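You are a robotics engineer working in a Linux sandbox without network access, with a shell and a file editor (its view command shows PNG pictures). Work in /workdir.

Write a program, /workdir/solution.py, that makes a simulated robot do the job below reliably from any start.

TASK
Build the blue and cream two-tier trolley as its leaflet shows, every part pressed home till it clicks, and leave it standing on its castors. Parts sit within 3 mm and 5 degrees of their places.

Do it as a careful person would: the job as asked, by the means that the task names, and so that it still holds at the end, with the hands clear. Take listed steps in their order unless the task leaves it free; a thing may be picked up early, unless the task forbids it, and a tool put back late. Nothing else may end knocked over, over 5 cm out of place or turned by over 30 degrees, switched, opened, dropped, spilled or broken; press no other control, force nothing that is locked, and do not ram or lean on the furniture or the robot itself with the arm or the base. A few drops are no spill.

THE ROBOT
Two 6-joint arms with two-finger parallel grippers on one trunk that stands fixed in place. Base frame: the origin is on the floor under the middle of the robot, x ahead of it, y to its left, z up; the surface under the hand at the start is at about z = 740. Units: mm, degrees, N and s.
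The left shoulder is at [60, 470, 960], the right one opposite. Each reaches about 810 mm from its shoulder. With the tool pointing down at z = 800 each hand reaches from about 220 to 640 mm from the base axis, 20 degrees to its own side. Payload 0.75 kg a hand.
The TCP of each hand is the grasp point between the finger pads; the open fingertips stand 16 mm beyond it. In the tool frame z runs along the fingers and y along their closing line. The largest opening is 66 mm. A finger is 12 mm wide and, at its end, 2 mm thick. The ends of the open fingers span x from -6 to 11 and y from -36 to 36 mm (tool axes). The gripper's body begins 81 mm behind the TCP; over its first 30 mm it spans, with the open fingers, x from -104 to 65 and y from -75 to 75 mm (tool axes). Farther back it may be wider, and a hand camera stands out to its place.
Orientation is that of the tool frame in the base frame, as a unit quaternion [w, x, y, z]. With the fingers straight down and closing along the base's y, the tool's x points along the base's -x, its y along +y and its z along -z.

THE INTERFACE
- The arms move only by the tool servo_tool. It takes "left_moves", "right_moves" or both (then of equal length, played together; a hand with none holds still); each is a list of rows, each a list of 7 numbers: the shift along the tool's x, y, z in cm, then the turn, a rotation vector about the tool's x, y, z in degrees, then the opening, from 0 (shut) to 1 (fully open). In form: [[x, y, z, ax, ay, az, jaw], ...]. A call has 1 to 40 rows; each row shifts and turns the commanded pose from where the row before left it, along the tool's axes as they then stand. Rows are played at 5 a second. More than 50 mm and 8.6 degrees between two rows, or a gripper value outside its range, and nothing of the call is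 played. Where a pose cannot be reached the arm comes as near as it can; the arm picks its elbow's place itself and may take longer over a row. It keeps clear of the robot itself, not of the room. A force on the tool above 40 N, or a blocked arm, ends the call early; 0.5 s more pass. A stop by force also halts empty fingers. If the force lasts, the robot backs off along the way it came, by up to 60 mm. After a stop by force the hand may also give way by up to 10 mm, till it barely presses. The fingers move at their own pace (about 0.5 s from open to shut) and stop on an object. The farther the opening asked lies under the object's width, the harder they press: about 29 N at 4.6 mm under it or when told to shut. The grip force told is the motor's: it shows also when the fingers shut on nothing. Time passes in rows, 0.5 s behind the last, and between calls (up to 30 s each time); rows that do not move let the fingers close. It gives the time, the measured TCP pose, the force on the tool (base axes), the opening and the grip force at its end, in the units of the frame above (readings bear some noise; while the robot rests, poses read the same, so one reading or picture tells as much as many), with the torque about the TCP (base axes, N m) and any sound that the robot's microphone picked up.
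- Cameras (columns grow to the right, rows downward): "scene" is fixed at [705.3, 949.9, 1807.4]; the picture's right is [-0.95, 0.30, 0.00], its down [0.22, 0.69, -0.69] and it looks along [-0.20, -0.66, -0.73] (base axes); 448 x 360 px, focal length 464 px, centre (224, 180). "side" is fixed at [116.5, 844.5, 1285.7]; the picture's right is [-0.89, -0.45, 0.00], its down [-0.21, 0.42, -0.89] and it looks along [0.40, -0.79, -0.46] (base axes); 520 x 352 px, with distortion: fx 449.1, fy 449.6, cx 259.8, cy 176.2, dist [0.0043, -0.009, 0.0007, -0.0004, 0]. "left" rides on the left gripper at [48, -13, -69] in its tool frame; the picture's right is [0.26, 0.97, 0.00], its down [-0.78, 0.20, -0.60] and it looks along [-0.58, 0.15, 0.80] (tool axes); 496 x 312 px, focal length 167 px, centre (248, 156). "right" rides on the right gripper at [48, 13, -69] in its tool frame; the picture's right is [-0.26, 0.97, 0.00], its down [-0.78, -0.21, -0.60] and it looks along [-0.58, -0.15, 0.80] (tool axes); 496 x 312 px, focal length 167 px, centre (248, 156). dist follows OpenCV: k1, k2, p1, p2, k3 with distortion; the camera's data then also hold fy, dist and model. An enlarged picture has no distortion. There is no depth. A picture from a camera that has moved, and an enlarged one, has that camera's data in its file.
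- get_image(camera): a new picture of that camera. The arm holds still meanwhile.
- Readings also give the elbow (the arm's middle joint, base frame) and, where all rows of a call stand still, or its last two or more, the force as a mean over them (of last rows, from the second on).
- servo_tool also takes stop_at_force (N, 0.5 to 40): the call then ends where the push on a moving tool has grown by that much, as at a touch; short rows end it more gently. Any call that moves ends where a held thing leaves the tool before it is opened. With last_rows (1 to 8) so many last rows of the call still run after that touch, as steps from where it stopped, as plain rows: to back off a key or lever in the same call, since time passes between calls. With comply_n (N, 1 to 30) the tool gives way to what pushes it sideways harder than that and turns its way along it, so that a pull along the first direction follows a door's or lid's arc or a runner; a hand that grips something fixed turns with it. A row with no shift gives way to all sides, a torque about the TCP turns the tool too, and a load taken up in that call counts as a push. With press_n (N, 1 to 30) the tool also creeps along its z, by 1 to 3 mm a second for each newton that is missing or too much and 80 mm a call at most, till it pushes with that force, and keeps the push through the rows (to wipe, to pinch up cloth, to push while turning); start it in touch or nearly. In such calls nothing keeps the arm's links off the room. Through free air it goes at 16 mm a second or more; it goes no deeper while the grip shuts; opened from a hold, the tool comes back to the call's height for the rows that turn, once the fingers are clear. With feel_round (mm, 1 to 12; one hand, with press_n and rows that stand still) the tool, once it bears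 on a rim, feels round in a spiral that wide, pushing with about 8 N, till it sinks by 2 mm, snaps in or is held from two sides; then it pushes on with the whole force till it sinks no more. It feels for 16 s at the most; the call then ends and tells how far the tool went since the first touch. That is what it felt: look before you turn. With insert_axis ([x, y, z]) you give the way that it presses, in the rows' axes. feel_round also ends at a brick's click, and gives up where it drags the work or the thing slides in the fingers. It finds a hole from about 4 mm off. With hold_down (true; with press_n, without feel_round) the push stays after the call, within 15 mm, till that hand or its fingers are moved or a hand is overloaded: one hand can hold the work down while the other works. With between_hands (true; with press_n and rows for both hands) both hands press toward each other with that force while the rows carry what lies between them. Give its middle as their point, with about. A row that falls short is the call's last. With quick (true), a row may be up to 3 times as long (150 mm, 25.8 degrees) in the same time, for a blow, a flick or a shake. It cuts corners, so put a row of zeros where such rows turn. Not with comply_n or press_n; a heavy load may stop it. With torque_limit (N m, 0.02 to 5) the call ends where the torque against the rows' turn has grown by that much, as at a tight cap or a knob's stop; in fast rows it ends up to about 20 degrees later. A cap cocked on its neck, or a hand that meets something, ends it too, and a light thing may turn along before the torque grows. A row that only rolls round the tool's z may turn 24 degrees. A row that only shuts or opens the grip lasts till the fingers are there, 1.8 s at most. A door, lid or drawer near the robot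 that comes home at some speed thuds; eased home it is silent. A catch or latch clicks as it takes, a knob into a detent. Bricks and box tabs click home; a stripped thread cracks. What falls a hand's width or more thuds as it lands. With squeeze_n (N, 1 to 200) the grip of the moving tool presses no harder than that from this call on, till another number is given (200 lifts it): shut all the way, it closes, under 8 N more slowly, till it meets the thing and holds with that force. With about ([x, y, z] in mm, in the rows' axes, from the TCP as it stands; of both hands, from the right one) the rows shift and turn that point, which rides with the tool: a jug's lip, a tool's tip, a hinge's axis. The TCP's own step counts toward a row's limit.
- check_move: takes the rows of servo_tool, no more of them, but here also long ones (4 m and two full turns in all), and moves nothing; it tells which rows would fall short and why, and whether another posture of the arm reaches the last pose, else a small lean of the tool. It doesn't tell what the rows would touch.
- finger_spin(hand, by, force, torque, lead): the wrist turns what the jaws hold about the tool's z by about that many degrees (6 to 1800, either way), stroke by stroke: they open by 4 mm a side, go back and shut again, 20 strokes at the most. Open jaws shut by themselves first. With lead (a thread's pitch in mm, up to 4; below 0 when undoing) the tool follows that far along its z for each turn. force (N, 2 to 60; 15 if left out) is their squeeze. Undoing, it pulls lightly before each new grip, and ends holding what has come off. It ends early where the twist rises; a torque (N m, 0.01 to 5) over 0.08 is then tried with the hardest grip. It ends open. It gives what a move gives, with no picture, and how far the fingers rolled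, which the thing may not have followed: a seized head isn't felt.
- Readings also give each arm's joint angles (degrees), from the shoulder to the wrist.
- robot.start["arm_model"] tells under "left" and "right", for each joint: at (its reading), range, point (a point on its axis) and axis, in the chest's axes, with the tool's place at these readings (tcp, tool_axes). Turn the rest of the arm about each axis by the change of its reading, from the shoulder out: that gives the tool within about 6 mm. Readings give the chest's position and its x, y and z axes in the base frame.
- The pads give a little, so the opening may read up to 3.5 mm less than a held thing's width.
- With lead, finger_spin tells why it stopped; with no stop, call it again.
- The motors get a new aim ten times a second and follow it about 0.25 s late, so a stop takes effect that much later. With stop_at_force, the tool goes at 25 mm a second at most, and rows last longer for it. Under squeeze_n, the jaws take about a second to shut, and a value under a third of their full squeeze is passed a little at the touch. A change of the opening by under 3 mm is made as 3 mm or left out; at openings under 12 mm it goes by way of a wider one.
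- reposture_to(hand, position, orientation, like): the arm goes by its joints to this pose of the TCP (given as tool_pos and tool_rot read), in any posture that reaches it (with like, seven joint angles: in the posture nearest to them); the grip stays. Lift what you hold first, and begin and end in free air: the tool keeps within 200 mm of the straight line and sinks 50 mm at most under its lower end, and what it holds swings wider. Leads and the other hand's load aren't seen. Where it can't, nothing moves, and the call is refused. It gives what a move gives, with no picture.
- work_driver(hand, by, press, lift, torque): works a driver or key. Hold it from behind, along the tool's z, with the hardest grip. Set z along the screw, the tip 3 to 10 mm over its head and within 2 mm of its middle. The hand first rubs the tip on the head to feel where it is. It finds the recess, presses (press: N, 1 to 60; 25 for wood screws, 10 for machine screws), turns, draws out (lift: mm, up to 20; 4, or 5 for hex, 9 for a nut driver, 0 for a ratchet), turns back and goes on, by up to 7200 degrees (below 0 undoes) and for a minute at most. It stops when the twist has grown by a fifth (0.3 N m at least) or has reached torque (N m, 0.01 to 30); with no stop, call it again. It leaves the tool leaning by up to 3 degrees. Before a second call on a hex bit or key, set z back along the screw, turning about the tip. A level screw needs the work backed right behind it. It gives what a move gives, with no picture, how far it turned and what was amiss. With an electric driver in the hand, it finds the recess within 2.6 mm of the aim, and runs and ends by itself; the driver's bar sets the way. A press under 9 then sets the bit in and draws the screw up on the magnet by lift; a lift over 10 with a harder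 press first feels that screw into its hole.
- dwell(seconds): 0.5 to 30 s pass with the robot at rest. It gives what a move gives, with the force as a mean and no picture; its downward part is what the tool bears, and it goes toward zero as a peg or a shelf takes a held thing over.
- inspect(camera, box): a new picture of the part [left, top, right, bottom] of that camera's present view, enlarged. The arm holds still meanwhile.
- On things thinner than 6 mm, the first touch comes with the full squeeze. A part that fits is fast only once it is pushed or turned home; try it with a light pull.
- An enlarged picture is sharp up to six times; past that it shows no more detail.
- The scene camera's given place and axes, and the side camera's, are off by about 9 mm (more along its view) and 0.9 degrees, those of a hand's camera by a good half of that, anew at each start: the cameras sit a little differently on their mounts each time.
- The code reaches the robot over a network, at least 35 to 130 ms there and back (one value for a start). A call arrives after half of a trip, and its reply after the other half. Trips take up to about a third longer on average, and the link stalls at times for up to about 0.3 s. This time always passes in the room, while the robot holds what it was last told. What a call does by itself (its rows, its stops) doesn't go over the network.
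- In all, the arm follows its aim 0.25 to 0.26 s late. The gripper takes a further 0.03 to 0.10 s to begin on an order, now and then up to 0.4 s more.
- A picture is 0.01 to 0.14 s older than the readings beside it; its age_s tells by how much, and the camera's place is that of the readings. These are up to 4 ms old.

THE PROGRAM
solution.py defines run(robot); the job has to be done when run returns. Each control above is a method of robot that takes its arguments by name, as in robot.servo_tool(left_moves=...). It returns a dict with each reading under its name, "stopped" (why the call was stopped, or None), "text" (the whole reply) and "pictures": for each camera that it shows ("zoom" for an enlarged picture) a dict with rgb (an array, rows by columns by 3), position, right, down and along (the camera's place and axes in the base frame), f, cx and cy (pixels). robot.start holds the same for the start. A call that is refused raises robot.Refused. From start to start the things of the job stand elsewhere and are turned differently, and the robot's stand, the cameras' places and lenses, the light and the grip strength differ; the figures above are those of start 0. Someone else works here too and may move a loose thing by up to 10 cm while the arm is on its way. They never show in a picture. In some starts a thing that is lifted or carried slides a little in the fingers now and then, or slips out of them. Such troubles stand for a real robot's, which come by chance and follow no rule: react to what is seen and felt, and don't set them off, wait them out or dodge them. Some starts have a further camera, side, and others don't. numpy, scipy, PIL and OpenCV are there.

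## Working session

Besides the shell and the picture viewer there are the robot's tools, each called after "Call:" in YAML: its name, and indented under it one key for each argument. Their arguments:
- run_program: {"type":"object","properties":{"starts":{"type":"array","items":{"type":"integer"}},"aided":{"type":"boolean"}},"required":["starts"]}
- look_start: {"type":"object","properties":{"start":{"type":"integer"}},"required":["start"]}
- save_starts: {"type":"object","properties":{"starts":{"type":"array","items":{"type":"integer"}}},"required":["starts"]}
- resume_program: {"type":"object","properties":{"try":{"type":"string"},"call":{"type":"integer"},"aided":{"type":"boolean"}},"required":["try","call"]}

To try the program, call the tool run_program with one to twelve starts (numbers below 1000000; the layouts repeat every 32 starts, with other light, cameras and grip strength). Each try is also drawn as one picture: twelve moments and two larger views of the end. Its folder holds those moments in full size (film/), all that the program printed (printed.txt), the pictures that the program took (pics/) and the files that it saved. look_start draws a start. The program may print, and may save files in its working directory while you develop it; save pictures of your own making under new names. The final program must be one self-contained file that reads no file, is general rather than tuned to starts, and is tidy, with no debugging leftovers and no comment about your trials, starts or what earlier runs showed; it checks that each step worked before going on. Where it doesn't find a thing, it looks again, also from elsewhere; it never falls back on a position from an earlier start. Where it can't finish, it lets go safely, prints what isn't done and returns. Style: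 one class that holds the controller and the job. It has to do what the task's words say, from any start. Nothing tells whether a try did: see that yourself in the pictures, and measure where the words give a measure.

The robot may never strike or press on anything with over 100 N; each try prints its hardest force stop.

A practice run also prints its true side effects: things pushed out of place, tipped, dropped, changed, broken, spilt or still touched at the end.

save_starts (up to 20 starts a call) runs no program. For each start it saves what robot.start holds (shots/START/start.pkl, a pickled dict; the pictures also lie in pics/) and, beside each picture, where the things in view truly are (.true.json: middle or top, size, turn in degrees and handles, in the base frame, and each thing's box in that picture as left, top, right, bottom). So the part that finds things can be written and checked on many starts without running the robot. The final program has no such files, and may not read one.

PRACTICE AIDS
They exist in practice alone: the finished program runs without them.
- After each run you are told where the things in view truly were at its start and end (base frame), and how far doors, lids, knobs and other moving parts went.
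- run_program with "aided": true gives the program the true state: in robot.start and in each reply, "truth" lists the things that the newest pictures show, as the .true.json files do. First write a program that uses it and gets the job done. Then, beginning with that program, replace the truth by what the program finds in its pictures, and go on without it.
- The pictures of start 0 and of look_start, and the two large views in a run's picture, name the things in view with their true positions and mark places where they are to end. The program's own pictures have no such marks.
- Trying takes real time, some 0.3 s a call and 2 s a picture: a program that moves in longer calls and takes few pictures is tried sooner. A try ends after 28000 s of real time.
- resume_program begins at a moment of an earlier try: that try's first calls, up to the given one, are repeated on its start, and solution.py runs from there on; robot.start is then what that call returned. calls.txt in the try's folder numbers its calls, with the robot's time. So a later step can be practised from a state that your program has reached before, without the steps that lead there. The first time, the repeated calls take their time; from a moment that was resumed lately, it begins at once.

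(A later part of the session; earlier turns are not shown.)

```bash
cd /workdir && cat src/60_survey.py
```

```text
    # ------------------------------------------------------------ calibration

    def sight_blue_tray(self):
        """The rough pose of the blue tray, which lies upside down."""
        plane = frame(about(2, 90) @ about(0, 180), [0, 0, TABLE + TRAY[2]])
        for y, hand in product((0, 150, -150), HANDS):
            view = self.look(hand, [450, y, TABLE], 380, direction=[-0.5, 0.3 * SIDE[hand], 1])
            found = None
            if view:
                _, _, stats, middles = cv2.connectedComponentsWithStats((blueness(view.rgb) > 0).astype(np.uint8))
                for blob in 1 + np.argsort(-stats[1:, 4])[:2]:
                    found = found or find_pattern(view, plane @ shift([*onto(view, plane, middles[[blob]])[0], 0]))
            self.park(hand)
            if found and len(found.points) > 50:
                return level(found.T, TABLE + TRAY[2])
        raise RuntimeError("the blue tray is not to be seen")

    def pattern_views(self, hand, tray):
        """Sightings of the tray's pattern from many postures."""
        arm, s, sightings = self.arms[hand], SIDE[hand], []
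        for yaw, tilt, roll, distance in CALIBRATION_VIEWS:
            R = pointing(s * yaw, tilt, s * roll)
            eye = tray[:3, 3] + [-30, 50 * s, 0] - distance * R @ unit([-0.15, 0, 1])
            T = frame(R, eye - R @ arm.eye[:3, 3])
            T[2, 3] = max(T[2, 3], TABLE + 130)
            q = self.inverse(hand, shift(unit(arm.shoulder - T[:3, 3]) * np.arange(0, 200, 10)[:, None]) @ T)
            q = q[(q[:, 2] > 38) & (np.abs(q[:, 4]) > 12) & (self.room(hand, q) > 25)]
            if len(q) and self.travel(hand, q[0]):
                found = find_pattern(self.picture(hand), tray)
                if found and len(found.points) > 35 and found.lead > 1.5:
                    sightings.append(found)
        self.park(hand)
        return sightings

    def calibrate(self):
        """Fits joint offsets, shoulder places and camera mounts to views of the blue tray."""
        for _ in range(3):
            tray = self.sight_blue_tray()
            self.solids["blue"] = tray_box(tray)
            self.solids["leaflet"] = box(shift([tray[0, 3] + 200, 0, TABLE]), [200, 2000, 700])
            sightings = {hand: self.pattern_views(hand, tray) for hand in HANDS}
            if min(map(len, sightings.values())) < 7:
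                continue

            def model(x, hand):
                x = x[3:21] if hand == "left" else x[21:]
                return x[:6], shift(self.arms[hand].shoulder) @ twist(x[6:12]), camera_mount(hand) @ twist(x[12:])

            def moved(x):
                return tray @ shift([*x[:2], 0]) @ turn(2, x[2])

            def misses(x):
                result = []
                for hand in HANDS:
                    offsets, base, eye = model(x, hand)
                    by_arm = base @ chain(np.array([f.view.q for f in sightings[hand]]) + offsets)[2]
                    by_sight = moved(x) @ np.array([inv(f.T) @ f.view.T for f in sightings[hand]]) @ inv(eye)
                    miss = inv(by_sight) @ by_arm
                    result.append(np.c_[miss[:, :3, 3], 4 * rotvec(miss[:, :3, :3])])
                return np.concatenate(result)

            prior = np.repeat([0.08, 0.08, 1.0, 0.04, 0.6, 0.08], 3)
            x = fit(lambda x: misses(x).ravel(), np.zeros(39), np.r_[0, 0, 0, prior, prior],
                    (200, 50, 10, 4, 2, 1.5, 1.5))
            if (np.abs(misses(x)).max(1) < 1.5).mean() > 0.8:
                for hand, arm in self.arms.items():
                    arm.offsets, arm.base, arm.eye = model(x, hand)
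                    self.balance(hand, sightings[hand])
                self.note("cal", [len(s) for s in sightings.values()], np.sqrt((misses(x) ** 2).mean(0)), np.abs(misses(x)).max(), moved(x)[:3, 3])
                self.set_tray("blue", moved(x))
                return [found.view for hand in HANDS for found in sightings[hand]]
        raise RuntimeError("the arms could not be calibrated")

    def balance(self, hand, sightings):
        """Takes a camera's colour cast from the blue tray, and brings the sightings' views up to date."""
        arm, colours = self.arms[hand], []
        for found in sightings:
            beside = place(found.T, flat(found.points + PITCH / 2)[np.abs(found.points).max(1) < 60])
            u, v = np.clip(project(found.view, beside).astype(int), 0, IMAGE_SIZE - 1).T
            colours.append(found.view.rgb[v, u])
        colour = np.median(np.vstack(colours), 0)
        gain = (TRAY_BLUE * colour[1] / colour).astype(np.float32)
        arm.gain = arm.gain * gain
        for view in (found.view for found in sightings):
            view.rgb, view.T = view.rgb * gain, self.forward(hand, view.q) @ arm.eye
            view.fingers = [(self.forward(hand, view.q), OPENING)]

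    def set_tray(self, name, T):
        """Notes where a tray is, and with it all that is fitted to it."""
        poses = {name: T}
        if self.stacked:
            poses = {"blue": T @ shift(-Z * STOREY * (name == "cream")), "cream": T @ shift(Z * STOREY * (name == "blue"))}
        self.trays.update(poses)
        for name, T in poses.items():
            self.solids[name] = tray_box(T)
            for (kind, (tray, height, size)), corner in product(FITTED.items(), range(4)):
                self.solids.pop(f"{name} {kind} {corner}", None)
                if tray == name and corner in self.fitted[kind]:
                    self.solids[f"{name} {kind} {corner}"] = box(T @ shift(SOCKETS[corner] + Z * height), size)

    def trolley(self):
        """The names of the solids that make up the trolley so far."""
        return [name for name in self.solids if name.split()[0] in ("blue", "cream")[:1 + self.stacked]]

    def note(self, *what):
        pass

    # ------------------------------------------------------------ the table from above

    def layers(self, views, plane, extent, hide=()):
        """The views laid on a plane at 2 mm a pixel; nan where one doesn't show the plane well."""
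        u, v = np.meshgrid(*(np.arange(-e, e, 2.0) for e in extent))
        points, result = place(plane, np.stack([u, v, 0 * u], -1)), []
        for view in views:
            marked = Record(**{**vars(view), "rgb": np.dstack([view.rgb, self.covered(view, hide)]).astype(np.float32)})
            image, seen = rectify(marked, plane, extent, 0.5)
            sight = view.T[:3, 3] - points
            seen &= (image[..., 3] == 0) & (sight @ plane[:3, 2] > 0.55 * norm(sight))
            result.append(np.where(seen[..., None], image[..., :3], np.float32(np.nan)))
        return np.array(result), points

    def chart(self, views, height, hide=()):
        """The table from above, sharp at a height: the median of the views, and each pixel's place."""
        layers, points = self.layers(views, shift([500, 0, TABLE + height]), (300, 760), hide)
        count = np.isfinite(layers[..., 0]).sum(0)
        median = np.take_along_axis(np.sort(layers, 0), (np.maximum(count, 1) - 1)[None, ..., None] // 2, 0)[0]
        return Record(rgb=np.nan_to_num(median), points=points, count=count)

    def scan(self, again=0):
        """Pictures of the whole table from above; each time again from other places."""
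        views = []
        for hand in HANDS:
            self.open(hand)
            for x, y in ((340, 100), (340, 380), (560, 450), (600, 200)):
                target = np.array([x, y * SIDE[hand], TABLE]) + min(again, 1) * self.random.normal(size=3) * [40, 60, 0]
                views.append(self.look(hand, target, 300, ignore=self.solids))
            self.park(hand)
        return [view for view in views if view]

    def open(self, hand):
        if self.width(hand) < OPENING - 6:
            self.grip(hand, OPENING)

    def find_leaflet(self, views):
        """Puts the leaflet, which stands behind the blue tray, among the solids."""
        chart, tray = self.chart(views, 0, ["blue"]), self.trays["blue"][:3, 3]
        red, green, _ = hues(chart.rgb, 0.5)
        paper = ((np.abs(red) < 0.1) & (np.abs(green) < 0.16) & (chart.count > 0)).astype(np.uint8)
        paper = cv2.morphologyEx(paper, cv2.MORPH_OPEN, np.ones((9, 4))) > 0
        paper &= (chart.points[..., 0] > tray[0]) & (np.abs(chart.points[..., 1] - tray[1]) < 160)
        rows = np.flatnonzero(paper.any(1))
        if len(rows) < 40:
            return
        x, y, _ = chart.points[rows, paper.argmax(1)[rows]].T
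        a, b = fit(lambda p: x - np.median(x) - p[0] - p[1] * (y - tray[1]) / 100, [0, 0], [0, 0], (30, 10, 5, 3, 3))
        foot = frame(about(2, -np.degrees(np.arctan(b / 100))), [np.median(x) + a - 2, tray[1], TABLE])
        along = np.arange(-350, 350, 2.0)
        u, v = ((place(foot, np.c_[0 * along + 10, along, 0 * along]) - chart.points[0, 0])[:, :2] / 2).astype(int).T
        wood = np.convolve(red[np.clip(v, 0, len(red) - 1), np.clip(u, 0, red.shape[1] - 1)] > 0.13, np.ones(7), "same") > 6
        low, high = along[wood & (along < -100)].max(initial=-350), along[wood & (along > 100)].min(initial=350)
        foot = foot @ shift(Y * (low + high) / 2)

        def blur(lean):
            face = foot @ turn(1, lean - 90) @ shift(X * 90)
            light = self.layers(views, face, (70, 140))[0].sum(-1)
            light = light[np.isfinite(light).mean((1, 2)) > 0.1]
            light /= np.nanmedian(light, (1, 2), keepdims=True)
            return np.nanmean(np.abs(light[:, None] - light))

        lean = min(range(4, 36, 2), key=blur) - 2
        self.solids["leaflet"] = box(foot @ turn(1, lean) @ shift([100, 0, 150]), [200, high - low, 380])
        self.note("leaflet", foot[:3, 3], heading(foot[:3, 0]), high - low, lean)

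    def find_blocks(self, views):
        """Puts the wooden blocks among the solids; each shows a row of four holes."""
        for name, (pitch, size) in BLOCKS.items():
            chart = self.chart(views, size[2], ["rest", "rail 55", "rail -55"])
            red, _, light = hues(chart.rgb, 1.2)
            dark = 1 - light / cv2.morphologyEx(light, cv2.MORPH_CLOSE, np.ones((11, 11)))
            dark *= cv2.erode((red > 0.12).astype(np.uint8), np.ones((9, 9)))
            dark = np.minimum(dark, 0.3)

            def holes(yaw):
                spots = sum(bar(4, 4, yaw, 60, (k * pitch / 2, 0)) for k in (-1.5, -0.5, 0.5, 1.5))
                ground = bar(size[0] / 2 - 4, size[1] / 2 - 4, yaw, 60)
                return spots / spots.sum() - 2 * ground / ground.sum()

            score, yaw = best_turns(dark, holes, range(0, 180, 3))
            at = np.unravel_index(score.argmax(), score.shape)
            self.note(name, score[at], chart.points[at], yaw[at])
            if score[at] > 0.06:
                self.solids[name] = box(frame(about(2, yaw[at]), chart.points[at] - Z * size[2] / 2), size)

    def find_tubes(self, views):
        """Poses of the tubes that lie on their rest or on the table, the clearest first."""
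        def kernel(yaw):
            core = bar(TUBE_LENGTH / 2, 5, yaw, 54)
            rim = bar(TUBE_LENGTH / 2 + 12, 15, yaw, 54) - bar(TUBE_LENGTH / 2 + 2, 8, yaw, 54)
            return core / core.sum() - 1.5 * rim / rim.sum()

        charts = [self.chart(views, height, self.trolley() + ["cream", "leaflet"]) for height in TUBE_HEIGHTS]
        creams = [np.float32((creamness(chart.rgb) + 1) / 2 * (chart.count > 0)) for chart in charts]
        score, yaw = map(np.array, zip(*(best_turns(cream, kernel, range(-90, 90, 2)) for cream in creams)))
        points, tubes = np.array([chart.points for chart in charts]), []
        while score.max() > 0.45 and len(tubes) + len(self.fitted["tube"]) < 4:
            at = np.unravel_index(score.argmax(), score.shape)
            T = frame(about(2, yaw[at]) @ about(1, 90), points[at])
            self.note("tube", score[at], points[at], yaw[at])
            score[box_distance(box(T, [60, 30, 310]), points) < 0] = 0
            tubes.append(T @ shift(-MIDDLE["tube"]))
        return tubes

    def list_tubes(self, views):
        """Lists the loose tubes anew, and puts the rest that bears them among the solids."""
        for name in self.loose("tube"):
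            self.forget(name)
        tubes = self.find_tubes(views)
        for T in tubes:
            self.register("tube", place(T, MIDDLE["tube"]), T)
        borne = np.array([T for T in tubes if T[2, 3] > TABLE + 15])
        if len(borne) == 0:
            return
        middle = place(borne, MIDDLE["tube"]).mean(0)
        rest = frame(about(2, heading(borne[0, :3, 2])), [*middle[:2], TABLE])
        known = self.solids.get("rest")
        if known is None or (np.abs(place(inv(known.T), place(borne, MIDDLE["tube"])))[:, :2] > [8, known.half[1] - 15]).any():
            width = 184 + TUBE_PITCH * (4 - len(borne))
            self.solids["rest"] = box(rest, [150, width, 8])
            for x in (55, -55):
                self.solids[f"rail {x}"] = box(rest @ shift(X * x), [21, width, 48])

    def find_cream_tray(self, views):
        """Looks for the cream tray on the table. True if it was found."""
        chart = self.chart(views, 10, ["blue", "leaflet"])
        cream = cv2.blur(creamness(chart.rgb) * (chart.count > 0), (70, 70))
        for _ in range(3):
            point = chart.points[np.unravel_index(cream.argmax(), cream.shape)]
            if self.locate_tray("cream", shift([*point[:2], TABLE]), self.nearer(point)):
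                return True
            cream[norm(chart.points - point) < 150] = -1
        return False

    def find_blue_things(self, views):
        """Lists the small blue things on the table that aren't known yet, with a guess at their kind."""
        chart = self.chart(views, 10, self.trolley() + self.measured() + ["cream", "leaflet"])
        known = [part.point for part in self.parts.values() if part.T is None]
        blue = cv2.morphologyEx((blueness(chart.rgb) > 0).astype(np.uint8), cv2.MORPH_OPEN, np.ones((3, 3)))
        count, labels = cv2.connectedComponents(blue)
        for blob in (labels == label for label in range(1, count)):
            area, light = 4 * blob.sum(), np.median(chart.rgb[blob][:, 1])
            point = chart.points[blob].mean(0)
            if 100 < area < 5000 and all(norm(point - other) > 20 for other in known):
                self.register("castor" if area > 6.5 * light and len(self.fitted["castor"]) < 4 else "cap", point)
                self.note("thing", point, area, light)

    def find_table(self, views):
        """Finds the table's front and left edges, and keeps places well within them."""
        chart = self.chart(views, 0)
        wood = cv2.morphologyEx((hues(chart.rgb, 1)[0] > 0.13).astype(np.uint8), cv2.MORPH_OPEN, np.ones((7, 7)))
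        x, y = chart.points[0, :, 0], chart.points[:, 0, 1]
        front = np.median(x[wood[np.abs(y) < 300].argmax(1)])
        left = np.median(y[::-1][wood[::-1, (x > front + 10) & (x < front + 200)].argmax(0)])
        self.spots = flat(grid(np.arange(front + 35, 620, 10), np.arange(-400, left - 40, 10)).T, TABLE)
        self.note("table", front, left)

    def register(self, kind, point, T=None):
        """Puts a loose part on the list and among the solids."""
        name = next(name for name in (f"part {i}" for i in range(999)) if name not in self.parts)
        self.parts[name] = Record(kind=kind, point=point, T=T)
        size = [44, 44, 104] if kind == "castor" else [24, 24, 40]
        self.solids[name] = box(shift([*point[:2], TABLE]), size) if T is None else part_box(kind, T)
        return name

    def forget(self, name):
        del self.parts[name], self.solids[name]

    def loose(self, kind):
        return [name for name, part in self.parts.items() if part.kind == kind]

    def measured(self):
        """The names of the castors and caps on the table whose pose is known."""
        return [name for name, part in self.parts.items() if part.kind != "tube" and part.T is not None]

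    def survey(self):
        """Calibrates the arms and finds everything on the table."""
        views = self.calibrate() + self.scan()
        self.find_trolley()
        self.find_leaflet(views)
        self.expect(self.find_cream_tray(views) or self.find_cream_tray(self.scan(1)), "the cream tray is not to be seen")
        self.list_tubes(views)
        self.find_blocks(views)
        self.find_blue_things(views)
        self.find_table(views)
        self.site = self.choose_site()

    def nearer(self, point):
        """The hand whose shoulder is nearer to a point."""
        return min(HANDS, key=lambda hand: norm(point - self.arms[hand].shoulder))

    def locate_tray(self, name, guess, hand):
        """Measures a tray that lies level at about the guess. True if its pattern was seen so."""
        floor, seen = shift(Z * FLOOR * (guess[2, 2] > 0)), []
        while len(seen) < 3 and (view := self.look(hand, guess[:3, 3], 230, ignore=[name], avoid=seen)):
            seen.append(view)
            found = find_pattern(view, guess @ floor)
            if found and len(found.points) > 35 and found.lead > 1:
                self.note("tray", name, len(found.points), found.T[:3, 3], found.T[:3, 2], heading(found.T[:3, 0]))
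                if np.abs(place(found.T @ inv(floor), SOCKETS)[:, 2] - guess[2, 3]).max() < 8:
                    self.set_tray(name, level(found.T, guess[2, 3]))
                    return True
        return False

    def find_trolley(self):
        """Measures the trolley's top tray. If need be it looks around, and tries a bare tray either way up."""
        name = "cream" if self.stacked else "blue"
        guesses = [self.trays[name]]
        if len(self.fitted["castor"]) == 4 and not self.fitted["tube"]:
            guesses = [level(T, TABLE + (CASTOR_HEIGHT if T[2, 2] > 0 else TRAY[2])) for T in guesses[0] @ turn(0, np.array([0, 180]))]
        for aside, guess in product(([0, 0, 0], [0, -90, 0], [0, 90, 0], [-90, 0, 0]), guesses):
            hand = self.nearer(guess[:3, 3] + aside)
            self.park(OTHER[hand])
            if self.locate_tray(name, shift(aside) @ guess, hand):
                return
        raise RuntimeError("the trolley is not to be seen standing")

    # ------------------------------------------------------------ parts from close by

    def read(self, view, kind, hide=()):
        """Adds to a view what shows a part of that kind on the table."""
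        view.evidence = creamness(view.rgb, 0.145) if kind == "tube" else partness(view.rgb)
        view.covered = self.covered(view, self.trolley() + list(hide))
        view.edges = edge_points(view.evidence, view.covered)
        return view

    def measure(self, name, hand):
        """Looks closely at a castor or cap. Its new name on the list, or None if nothing is there."""
        point = self.parts[name].point
        for _ in range(3):
            views = self.look_round(3, hand, point, 160, 120, ignore=[name])
            self.forget(name)
            views = [self.read(view, "castor", self.measured()) for view in views]
            matches = [(*match_part(views, kind, point, TABLE), kind) for kind in RESTS if views and len(self.fitted[kind]) < 4]
            fits = [(fit_outline(views, T, kind, [0.03] * 3 + [0.1] * 3), kind)
                    for score, T, kind in sorted(matches, key=lambda match: -match[0]) if score > 100]
            for T, kind in fits:
                self.note("examine", kind, agreement(views, T, kind), support(views, T, kind), place(T, MIDDLE[kind]), T[:3, 2], T[:3, 1])
                if agreement(views, T, kind) > 0.5 and support(views, T, kind) > 0.6:
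                    name = self.register(kind, place(T, MIDDLE[kind]), T)
                    self.find_blue_things(views)
                    return name
            if not fits:
                return None
            point = place(fits[0][0], MIDDLE[fits[0][1]])
            name = self.register(fits[0][1], point)
        self.forget(name)
        return None

    def examine(self, name, hand):
        """Measures a castor or cap and its neighbours, by that hand if it is near enough. Returns as measure does."""
        if norm(self.parts[name].point - self.arms[hand].shoulder) > 680:
            hand = self.nearer(self.parts[name].point)
        self.park(OTHER[hand])
        name = self.measure(name, hand)
        for other, part in list(self.parts.items()) if name else ():
            if part.T is None and norm(part.point - self.parts[name].point) < 70:
                self.measure(other, hand)
        return name

    def find(self, kind, hand):
        """The name of a castor or cap, as near to that hand as there is one, freshly measured."""
        for again in range(4):
            for _ in range(12):
                names = [name for name, part in self.parts.items() if part.kind == kind or again and part.T is None]
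                if not names:
                    break
                name = self.examine(min(names, key=lambda name: norm(self.parts[name].point - self.arms[hand].shoulder)), hand)
                if name and self.parts[name].kind == kind:
                    return name
            for name in self.measured() if again else ():
                self.forget(name)
            self.find_blue_things(self.scan(again))
        raise RuntimeError(f"no further {kind} is to be found")

    def find_tube(self):
        """The name of the loose tube that lies nearest to the trolley, freshly measured."""
        def nearest():
            return min(self.loose("tube"), key=lambda name: norm(self.parts[name].point - self.trays["blue"][:3, 3]))

        for again in range(6):
            if not self.loose("tube"):
                self.list_tubes(self.scan(again))
                continue
            point = self.parts[nearest()].point
            self.park(OTHER[self.nearer(point)])
            views = [self.read(view, "tube") for view in self.look_round(3, self.nearer(point), point, 210, ignore=self.solids)]
            self.list_tubes(views)
            if self.loose("tube") and norm(self.parts[nearest()].point - point) < 50:
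                name = nearest()
                T = fit_outline(views, self.parts[name].T, "tube", [0.3, 0.3, 3, 0.1, 0.1, 0.3], (5, 3, 2, 1.5))
                self.note("tube fit", agreement(views, T, "tube"), support(views, T, "tube"), place(T, MIDDLE["tube"]), place(T, MIDDLE["tube"]) - self.parts[name].point, slope(T))
                self.forget(name)
                return self.register("tube", place(T, MIDDLE["tube"]), T)
        raise RuntimeError("no further tube is to be found")
```

```bash
cd /workdir && sed -n 1,400p src/70_handle.py
```

```text
    # ------------------------------------------------------------ taking and leaving

    def holds(self, hand):
        """Whether the fingers stand as far apart as their hold should keep them."""
        hold = self.arms[hand].hold
        return hold is not None and HOLDS[hold][1] < self.width(hand) < HOLDS[hold][2]

    def laden(self, hand):
        """Whether the shut fingers have anything at all between them."""
        return self.arms[hand].hold is not None and self.width(hand) > HOLDS["wall"][1]

    def carry(self, hand, posture):
        self.expect(self.travel(hand, posture) and self.laden(hand), f"the {hand} hand lost its load or met something")

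    def set_out(self, way, hold):
        """Opens the fingers for a hold and goes to the beginning of a planned way."""
        self.expect(way, f"a {hold} can't be reached")
        self.grip(way.hand, HOLDS[hold][0])
        self.expect(self.travel(way.hand, way.q[0]), "the arm met something")

    def close_in(self, goals, hold):
        """Takes one or both hands to their goals and shuts them."""
        for hand, T in goals.items():
            self.expect(self.settle(hand, T, PAD, 0.6), "the fingers met something")
        self.grip(list(goals), 0)
        for hand in goals:
            self.arms[hand].hold = hold
        self.note("took", hold, [self.width(hand) for hand in goals])
        self.expect(all(map(self.holds, goals)), f"the fingers missed the {hold}")

    def let_go(self, hands, back=45):
        """Opens the fingers of a hand, or of both, a little and draws them back."""
        hands = [hands] if hands in HANDS else hands
        if self.arms[hands[0]].hold:
            self.grip(hands, HOLDS[self.arms[hands[0]].hold][0])
        for arm in map(self.arms.get, hands):
            arm.hold, arm.inside, arm.escape, arm.load = None, None, None, NO_LOAD
        self.glide({hand: self.pose(hand) @ shift(-Z * back) for hand in hands})

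    def plan_grasp(self, hand, name, hold, then=None, margin=0):
        """The best way to take a part; then may list ways, in poses of the part, of which one is to follow."""
        poses, cost, inside = grasps(hold, self.parts[name].T)
        inside = np.broadcast_to(inside, poses.shape)
        if then is not None:
            cost = cost + self.effort(hand, then @ inv(inside)[:, None, None]).min(1)
            cost += np.maximum(30 + 50 * inside[:, 2, 2], 0)
        way = self.plan(hand, approach(poses), cost, margin, opening=HOLDS[hold][0], ignore=[name, "arm"])
        if way:
            way.hold, way.inside = hold, inside[way.index]
        return way

    def best_grasp(self, name, holds, taker):
        """The best way for either hand, rather the taker, to take a part by one of the holds; or None."""
        for margin in (0, -3, -7):
            ways = [way for hand in HANDS for hold in holds if (way := self.plan_grasp(hand, name, hold, margin=margin))]
            self.note("grasps", self.parts[name].point, taker, [(way.hand, way.hold, int(way.cost)) for way in ways])
            if ways:
                return min(ways, key=lambda way: way.cost + 30 * (way.hold == "stem") + 150 * (way.hand != taker))
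        return None

    def keep_grip(self, hand, goal, inside):
        """Notes how a part lies in the fingers, which were meant to be at the goal and have centred it."""
        miss = inv(self.pose(hand)) @ goal
        self.arms[hand].inside = frame(about(1, rotvec(miss[:3, :3])[1]), miss[:3, 3] * [1, 0, 1]) @ inside

    def keep_load(self, hand):
        """Makes what a hand holds count in its need for room."""
        arm = self.arms[hand]
        self.expect(self.holds(hand), f"the load slipped out of the {hand} hand")
        spheres = np.array(LOADS.get(arm.hold, LOADS.get(KINDS.get(arm.hold))))
        arm.load = np.c_[place(arm.inside, spheres[:, :3]), spheres[:, 3]]

    def take(self, name, way):
        """Picks up a part by a planned way, if a last look shows it where it was."""
        hand, part = way.hand, self.parts[name]
        self.park(OTHER[hand])
        self.set_out(way, way.hold)
        view = self.read(self.picture(hand, part.point, 90), part.kind)
        self.note("last look", part.kind, agreement([view], part.T, part.kind), support([view], part.T, part.kind), way.cost, way.q[-1])
        self.expect(agreement([view], part.T, part.kind) > 0.3, f"the {part.kind} has moved")
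        self.close_in({hand: way.poses[-1]}, way.hold)
        self.keep_grip(hand, way.poses[-1], way.inside)
        self.forget(name)
        self.glide({hand: shift(Z * 55) @ self.pose(hand)})
        self.keep_load(hand)

    def watch(self, hand):
        """Has the other hand measure how a part has come to lie in the fingers."""
        arm, tool = self.arms[hand], self.pose(hand)
        T, kind = tool @ arm.inside, KINDS[arm.hold]
        side = tool[:3, 1] * np.sign(tool[:3, 1] @ (self.arms[OTHER[hand]].shoulder - T[:3, 3]))
        direction = unit((side + (0.4 if kind == "tube" else 1.5) * tool[:3, 2]) * [1, 1, 0]) + 0.6 * Z
        views = self.look_round(2, OTHER[hand], place(T, Z * 8), 180, 70, direction=direction, ignore=self.trays)
        self.park(OTHER[hand])
        if views:
            for view in views:
                view.covered = self.covered(view)
            T, score = track(views, T, kind, frame(arm.inside[:3, :3].T))
            self.note("watch", kind, len(views), score, (inv(tool) @ T)[:3, 3] - arm.inside[:3, 3], rotvec((inv(tool) @ T @ inv(arm.inside))[:3, :3]))
            for view in views: view.tube, view.was, view.kind = T, tool @ arm.inside, kind  # note
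            self.expect(score > 0.37, f"the {kind} isn't where it was in the fingers")
            arm.inside = inv(tool) @ T

    def receive(self, hand, hold, grips, extra):
        """Shuts a hand on the part that the other holds out. True if it has the part as planned."""
        def part():
            return self.pose(OTHER[hand]) @ self.arms[OTHER[hand]].inside

        self.grip(hand, HOLDS[hold][0])
        way = self.plan(hand, approach(part() @ grips, (90, 0)), extra, ignore=["arm"])
        self.expect(way and self.travel(hand, way.q[0]), "the hands can't meet")
        grip = grips[way.index]
        self.settle(hand, part() @ grip @ shift(-Z * 30), PAD, 1.5)
        self.settle(hand, part() @ grip, PAD, 0.6)
        self.note("taker", way.cost, way.q[-1], place(inv(self.pose(hand)) @ part() @ grip, PAD) - PAD)
        if norm(place(self.pose(hand), PAD) - place(part() @ grip, PAD)) > 3:
            return False
        self.grip(hand, 0)
        self.arms[hand].hold = hold
        self.note("handed", self.width(hand), place(inv(self.pose(hand)) @ part() @ grip, PAD) - PAD, rotvec((inv(self.pose(hand)) @ part() @ grip)[:3, :3]))
        if self.holds(hand):
            self.keep_grip(hand, part() @ grip, inv(grip))
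        return self.holds(hand)

    def hand_over(self, giver, hold, grips, extra, turns):
        """Passes a part to the other hand.

        The grips are tool poses in the part's axes, each with an extra cost; turns are ways to hold the part out.
        """
        taker = OTHER[giver]
        x, y, index = grid((330, 380, 430), (-80, 0, 80), range(len(turns)))
        meetings = frame(turns[index.astype(int)], np.c_[x, y, 0 * x + TABLE + 170])
        cost = (self.effort(taker, approach(meetings[:, None] @ grips, (90, 0))) + extra).min(1) + np.abs(y) / 20
        self.park(taker)
        way = self.plan(giver, meetings[:, None] @ inv(self.arms[giver].inside), cost, margin=15, ignore=["arm"])
        self.expect(way, "the hands can't meet")
        self.note("meet", meetings[way.index][:3, 3], meetings[way.index][:3, 2], way.cost, way.q[-1])
        self.carry(giver, way.q[0])
        for _ in range(3):
            if self.receive(taker, hold, grips, extra):
                self.let_go(giver, 80)
                return self.keep_load(taker)
            self.let_go(taker, 80)
            self.watch(giver)
        raise RuntimeError("a part could not be handed over")

    def clearance(self, points, ignore=()):
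        """How far points on the table are from the nearest solid."""
        return np.min([box_distance(solid, points + Z * up) for name, solid in self.solids.items()
                       for up in (3, 20, 50) if name not in ignore], 0)

    def free_places(self, hand, taker, kind, away):
        """Frames on the table where one hand may lay a part for the taker to get, and their costs."""
        half, pitch, along = LYING[kind]
        spots = self.spots[norm(self.spots - self.arms[hand].shoulder) < 720]
        if away:
            spots = spots[~self.crowding(spots, 75)]
        worth = (np.minimum(self.clearance(spots), 70) - norm(spots - self.pose(hand)[:3, 3]) / 30
                 - np.maximum(norm(spots - self.arms[taker].shoulder) - 540, 0) / 3
                 - np.maximum(norm(spots - self.arms[hand].shoulder) - 560, 0) / 5
                 - sum(np.maximum(50 - norm(spots - point), 0) for point in self.relays))
        spot, yaw = grid(np.argsort(-worth)[:120:3], range(0, 360, 20)).astype(int)
        places = frame(about(2, yaw), spots[spot])
        line = place(places, np.outer(np.linspace(-half, half, 7), X))
        off_table = cKDTree(self.spots).query(line)[0].max(1) > 40
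        cost = 3 * np.maximum(30 - self.clearance(line).min(1), 0) + 300 * off_table - worth[spot]
        again = places[:, None] @ fingers(pitch, np.array([0, 180]), [along, 0, 6])
        q = self.inverse(taker, again.reshape(-1, 4, 4), self.home(taker))
        free = self.room(taker, q, 26, NO_LOAD, ["arm", "table"]) > 6
        return places, cost + np.minimum(np.where(free, strain(q), np.inf).reshape(-1, 2).min(1), 100)

    def lay_down(self, hand, taker, away=False):
        """Lays a held part on a free place where the taker can get it well; if asked, away from the trolley's site."""
        arm, kind = self.arms[hand], KINDS[self.arms[hand].hold]
        places, cost = self.free_places(hand, taker, kind, away)
        moves, extra = lowering(arm.hold, arm.inside)
        ways = (places[:, None, None] @ moves @ inv(arm.inside)).reshape(-1, *moves.shape[1:])
        way = self.plan(hand, ways, (cost[:, None] + extra).ravel(), opening=HOLDS[arm.hold][0], load=NO_LOAD)
        self.expect(way, "there is no free place on the table")
        point, T = places[way.index // len(extra), :3, 3], way.poses[-1] @ arm.inside
        self.note("lay", point, heading(places[way.index // len(extra), :3, 0]), way.cost, way.q[-1])
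        self.carry(hand, way.q[0])
        self.settle(hand, way.poses[1], tolerance=1.5)
        self.follow({hand: np.concatenate([between(a, b, 3) for a, b in zip(way.poses[1:], way.poses[2:])])})
        self.let_go(hand)
        self.relays.append(point)
        self.register(kind, point + Z * 10, T if kind == "tube" else None)

    def shift_part(self, name, taker, away=False):
        """Moves a castor or cap to where the taker can get it well. Returns the hand that laid it down, if one could.

        If asked, the taker's own hand lays it away from the trolley's site.
        """
        T = self.parts[name].T
        holds = ["wheel"] * int(abs(T[2, 1]) < 0.6 and len(self.relays) % 4 < 3) + ["stem"] * int(slope(T) < 40)
        way = self.best_grasp(name, ["cap", "lump"] if self.parts[name].kind == "cap" else holds or ["wheel"], taker)
        if not way:
            return None
        self.take(name, way)
        hand = way.hand
        if hand != taker and way.hold == "stem" and len(self.relays) > 1:
            self.pass_castor(hand)
            hand = taker
        self.lay_down(hand, taker, away and hand == taker)
        return hand

    # ------------------------------------------------------------ pressing parts home

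    def push(self, goals, point):
        """Presses ever harder down on a point of one tool or both, which are to end at the goals.

        True if something clicked.
        """
        snaps, loads, aims = self.snaps, {}, {}
        for hand, T in goals.items():
            q = self.joints(hand)
            self.swing(hand, q)
            loads[hand], aims[hand] = torques(q + self.arms[hand].offsets, point, -Z), place(T, point)
        for force, *lean in PUSHES:
            commands = {}
            for hand, T in goals.items():
                q = self.inverse(hand, frame(rot([*lean, 0]) @ T[:3, :3], aims[hand]) @ shift(-point))
                commands[hand] = [command_for(q, np.clip(loads[hand] / 0.08, -1, 1), force * loads[hand])]
            if np.isnan(list(commands.values())).any() or any(self.arms[hand].command is None for hand in goals):
                break
            self.play(commands)
            misses = np.array([place(self.pose(hand), point) - place(T, point) for hand, T in goals.items()])
            aims = {hand: aims[hand] - 0.6 * miss * [1, 1, 0] for hand, miss in zip(goals, misses)}
            self.note("push", force, lean, *misses, [self.reading[hand + "_ft_force"] for hand in goals])
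            if self.snaps > snaps or misses[:, 2].min() < -7 or norm(misses[:, :2]).max() > 10:
                break
        for hand in goals:
            self.swing(hand, self.joints(hand))
        return self.snaps > snaps

    def press(self, points):
        """Presses down on a point of the trolley for each hand, with shut fingers."""
        goals = {}
        self.park(*HANDS)
        for hand, point in points.items():
            yaw, tilt, roll = grid(range(0, 360, 20), range(0, 41, 10), (0, 90, 180, 270))
            poses = frame(pointing(yaw, tilt, roll), point) @ shift(-PAD)
            way = self.plan(hand, shift(np.outer([60, 10], Z)) @ poses[:, None], tilt / 3 + 10 * (roll % 180 == 0), 3,
                            opening=0, ignore=self.trolley())
            self.expect(way, "a place to press can't be reached")
            self.note("press", tilt[way.index], roll[way.index], way.cost, way.q[-1])
            self.grip(hand, 0)
            self.expect(self.travel(hand, way.q[0]) and self.settle(hand, way.poses[1], PAD, 1), "the hand met something")
            goals[hand] = poses[way.index]
        self.glide(goals, 3)
        self.push({hand: shift(-2 * Z) @ T for hand, T in goals.items()}, PAD)
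        self.glide({hand: shift(Z * 60) @ self.pose(hand) for hand in goals})

    def recheck(self, name, hand):
        """Has a hand measure a tray again, and parks it."""
        self.expect(self.locate_tray(name, self.trays[name], hand), f"the {name} tray is not to be seen")
        self.park(hand)

    def socket(self, kind, corner):
        """The mouth of the socket for a part."""
        return place(self.trays[FITTED[kind][0]], SOCKETS[corner] + Z * TRAY[2] * (kind != "castor"))

    def hook_ways(self, hand, kind, corner, yaws):
        """Poses of a part on its way into a socket, from above it to home, for each yaw and way to lean.

        It leans along the arm, which is stiff that way and gives way sideways.
        """
        along, up, lean, _ = np.r_[[HOOKS[kind][0] + [0, 30, 0, 0]], HOOKS[kind], [[0, -SEAT[kind], 0, 0]]].T
        mouth, ways = self.socket(kind, corner), []
        toward = unit((self.arms[hand].shoulder - mouth) * [1, 1, 0])
        for ahead in (toward,) if kind == "castor" else (toward, -toward):
            path = frame(rot(np.outer(lean, np.cross(Z, ahead))), mouth + np.outer(along, ahead) + np.outer(up, Z))
            ways.append(path @ turn(2, yaws)[:, None])
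        return np.concatenate(ways)

    def plan_insertion(self, hand, kind, ways, inside, cost=0):
        return self.plan(hand, ways[:, [0, 1, 8, 11, -1]] @ inv(inside), cost, margin=0 if kind == "tube" else -2,
                         opening=HOLDS["hood" if kind == "castor" else kind][0], load=NO_LOAD)

    def insert(self, hand, kind, corner, yaws=YAWS):
        """Hooks the leaning part's low edge into a socket that faces up, rights the part and presses it home."""
        arm, tray = self.arms[hand], FITTED[kind][0]
        for attempt in range(4):
            self.park(hand)
            self.recheck(tray, OTHER[hand])
            mouth, ways = self.socket(kind, corner), self.hook_ways(hand, kind, corner, yaws)
            way = self.plan_insertion(hand, kind, ways, arm.inside, 8 * attempt * self.random.random(len(ways)))
            self.expect(way, f"a {kind}'s socket can't be reached")
            self.note("insert", kind, corner, way.index, way.cost, way.q[-1])
            self.carry(hand, way.q[0])
            path = ways[way.index]
            if attempt or kind != "castor" or self.always_watch:
                self.settle(hand, shift(Z * 10) @ path[1] @ inv(arm.inside), tolerance=3)
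                self.watch(hand)
            poses, tip, snaps = path @ inv(arm.inside), arm.inside[:3, 3], self.snaps
            self.expect(self.settle(hand, poses[1], tip, 0.7) and self.holds(hand), f"the {kind} slipped or met something")
            self.follow({hand: poses[2:-1]}, np.outer(HOOKS[kind][1:, 3], -Z), tip)
            gone = place(self.pose(hand), tip) - mouth
            self.note("hooked", gone, self.width(hand))
            along = shift(gone * [1, 1, 0])
            if self.snaps > snaps or gone[2] < -4.5 and self.push({hand: along @ poses[-1]}, tip):
                self.fitted[kind].add(corner)
                self.relays.clear()
                self.set_tray(tray, along @ self.trays[tray])
                return self.let_go(hand)
            self.swing(hand, self.joints(hand))
            self.glide({hand: shift(Z * (mouth[2] + 35 - place(self.pose(hand), tip)[2])) @ self.pose(hand)}, 5)
        raise RuntimeError(f"a {kind} didn't click")

    always_watch = False  # note

    # ------------------------------------------------------------ the castors

    def fetch_castor(self, hand):
        """Picks up a castor by its stem, with the wheel hanging down."""
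        for _ in range(6):
            name = self.find("castor", hand)
            T = self.parts[name].T
            way = 20 < slope(T) < 42 and T[2, 0] < -0.7 and self.plan_grasp(hand, name, "stem")
            if way and way.cost < 70 + 30 * len(self.relays):
                return self.take(name, way)
            self.expect(self.shift_part(name, hand), "a castor can't be reached")
        raise RuntimeError("no castor could be taken by its stem")

    def pass_castor(self, giver, extra=0):
        """One hand holds a castor out by its stem, and the other takes it across the hood."""
        yaw, tilt = grid(-SIDE[giver] * np.arange(30, 151, 15), (45, 59))
        self.hand_over(giver, "hood", HOOD_GRIPS, extra + 60 * (1 + HOOD_GRIPS[:, 2, 2]), about(2, yaw) @ about(1, tilt))

    def fit_castor(self, corner):
        """Presses a castor into the upturned blue tray; the near ones trail toward the robot."""
        if corner in self.fitted["castor"]:
            return
        hand = self.nearer(self.socket("castor", corner))
        trails = YAWS if SOCKETS[corner, 1] > 0 else np.array([heading(-self.trays["blue"][:3, 1])])
        self.fetch_castor(OTHER[hand])
        ends = self.hook_ways(hand, "castor", corner, trails)[:, [0, -1]]
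        self.pass_castor(OTHER[hand], self.effort(hand, ends @ HOOD_GRIPS[:, None, None]).min(1))
        self.insert(hand, "castor", corner, trails)

    # ------------------------------------------------------------ turning the tray over

    def choose_site(self):
        """Where the trolley is to stand: within reach of both hands and clear of the other things."""
        x, y = grid(range(400, 561, 5), range(-160, 101, 5))
        sites = frame(about(2, 90), np.c_[x, y, 0 * x + TABLE + CASTOR_HEIGHT])
        outline = place(sites, flat(grid(np.linspace(-149, 149, 21), np.linspace(-88, 88, 11)).T, 5 - CASTOR_HEIGHT))
        gaps = {name: box_distance(solid, outline).min(1) for name, solid in self.solids.items()
                if name not in self.trolley() + self.loose("castor") + self.loose("cap")}
        elbow_room = np.min([gap for name, gap in gaps.items() if name not in BLOCKS], 0)
        reach = np.max([norm(place(sites, SOCKETS[corner]) - self.arms[hand].shoulder)
                        for hand, corner in zip(HANDS, (1, 3))], 0)
        cost = (x / 4 + np.maximum(reach - 600, 0) ** 2 / 60 + 10 * np.maximum(27 - np.min(list(gaps.values()), 0), 0)
                + np.maximum(80 - elbow_room, 0) ** 2 / 60)
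        self.note("site", sites[cost.argmin(), :3, 3], cost.min())
        return sites[cost.argmin()]

    def crowding(self, points, margin=65):
        """Whether points on the table lie near, under or behind the blue tray or its site."""
        return np.any([(np.abs(points[..., 1] - y) < TRAY[0] / 2 + margin) & (points[..., 0] > x - TRAY[1] / 2 - margin)
                       for x, y in (self.site[:2, 3], self.trays["blue"][:2, 3])], 0)

    def misplaced(self, share):
        """Yields the small parts that are in the trolley's way, each with the hand that should have it.

        If the caps are to be shared, two belong within easy reach of each hand.
        """
        caps = sorted(self.loose("cap"), key=lambda name: self.parts[name].point[1])
        takers = dict(zip(caps, ["right", "right", "left", "left"])) if share else {}
        for name in caps + self.loose("castor"):
            point = self.parts[name].point
            taker = takers.get(name, self.nearer(point))
            if self.crowding(point) or taker != self.nearer(point) and norm(point - self.arms[taker].shoulder) > 640:
                yield name, taker

    def clear_site(self):
        """Moves the misplaced parts. Returns the places of those that could not be reached."""
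        stuck, share = [], True
        for count in range(18):
            share = share and count < 12 and len(self.relays) < 3
            pending = [(name, taker) for name, taker in self.misplaced(share)
                       if all(norm(self.parts[name].point - point) > 10 for point in stuck)]
            if not pending:
                break
            name, taker = pending[0]
            name = self.examine(name, self.nearer(self.parts[name].point))
            hand = name and self.shift_part(name, taker, True)
            if hand == taker:
                self.relays.clear()
            elif name and not hand:
                stuck.append(self.parts[name].point)
        self.relays.clear()
        return stuck

    def make_room(self):
        """Clears the site; if a part or a far socket is out of reach, it also draws the tray nearer."""
        self.find_trolley()
        self.site = self.choose_site()
        stuck, tray = self.clear_site(), self.trays["blue"]
```

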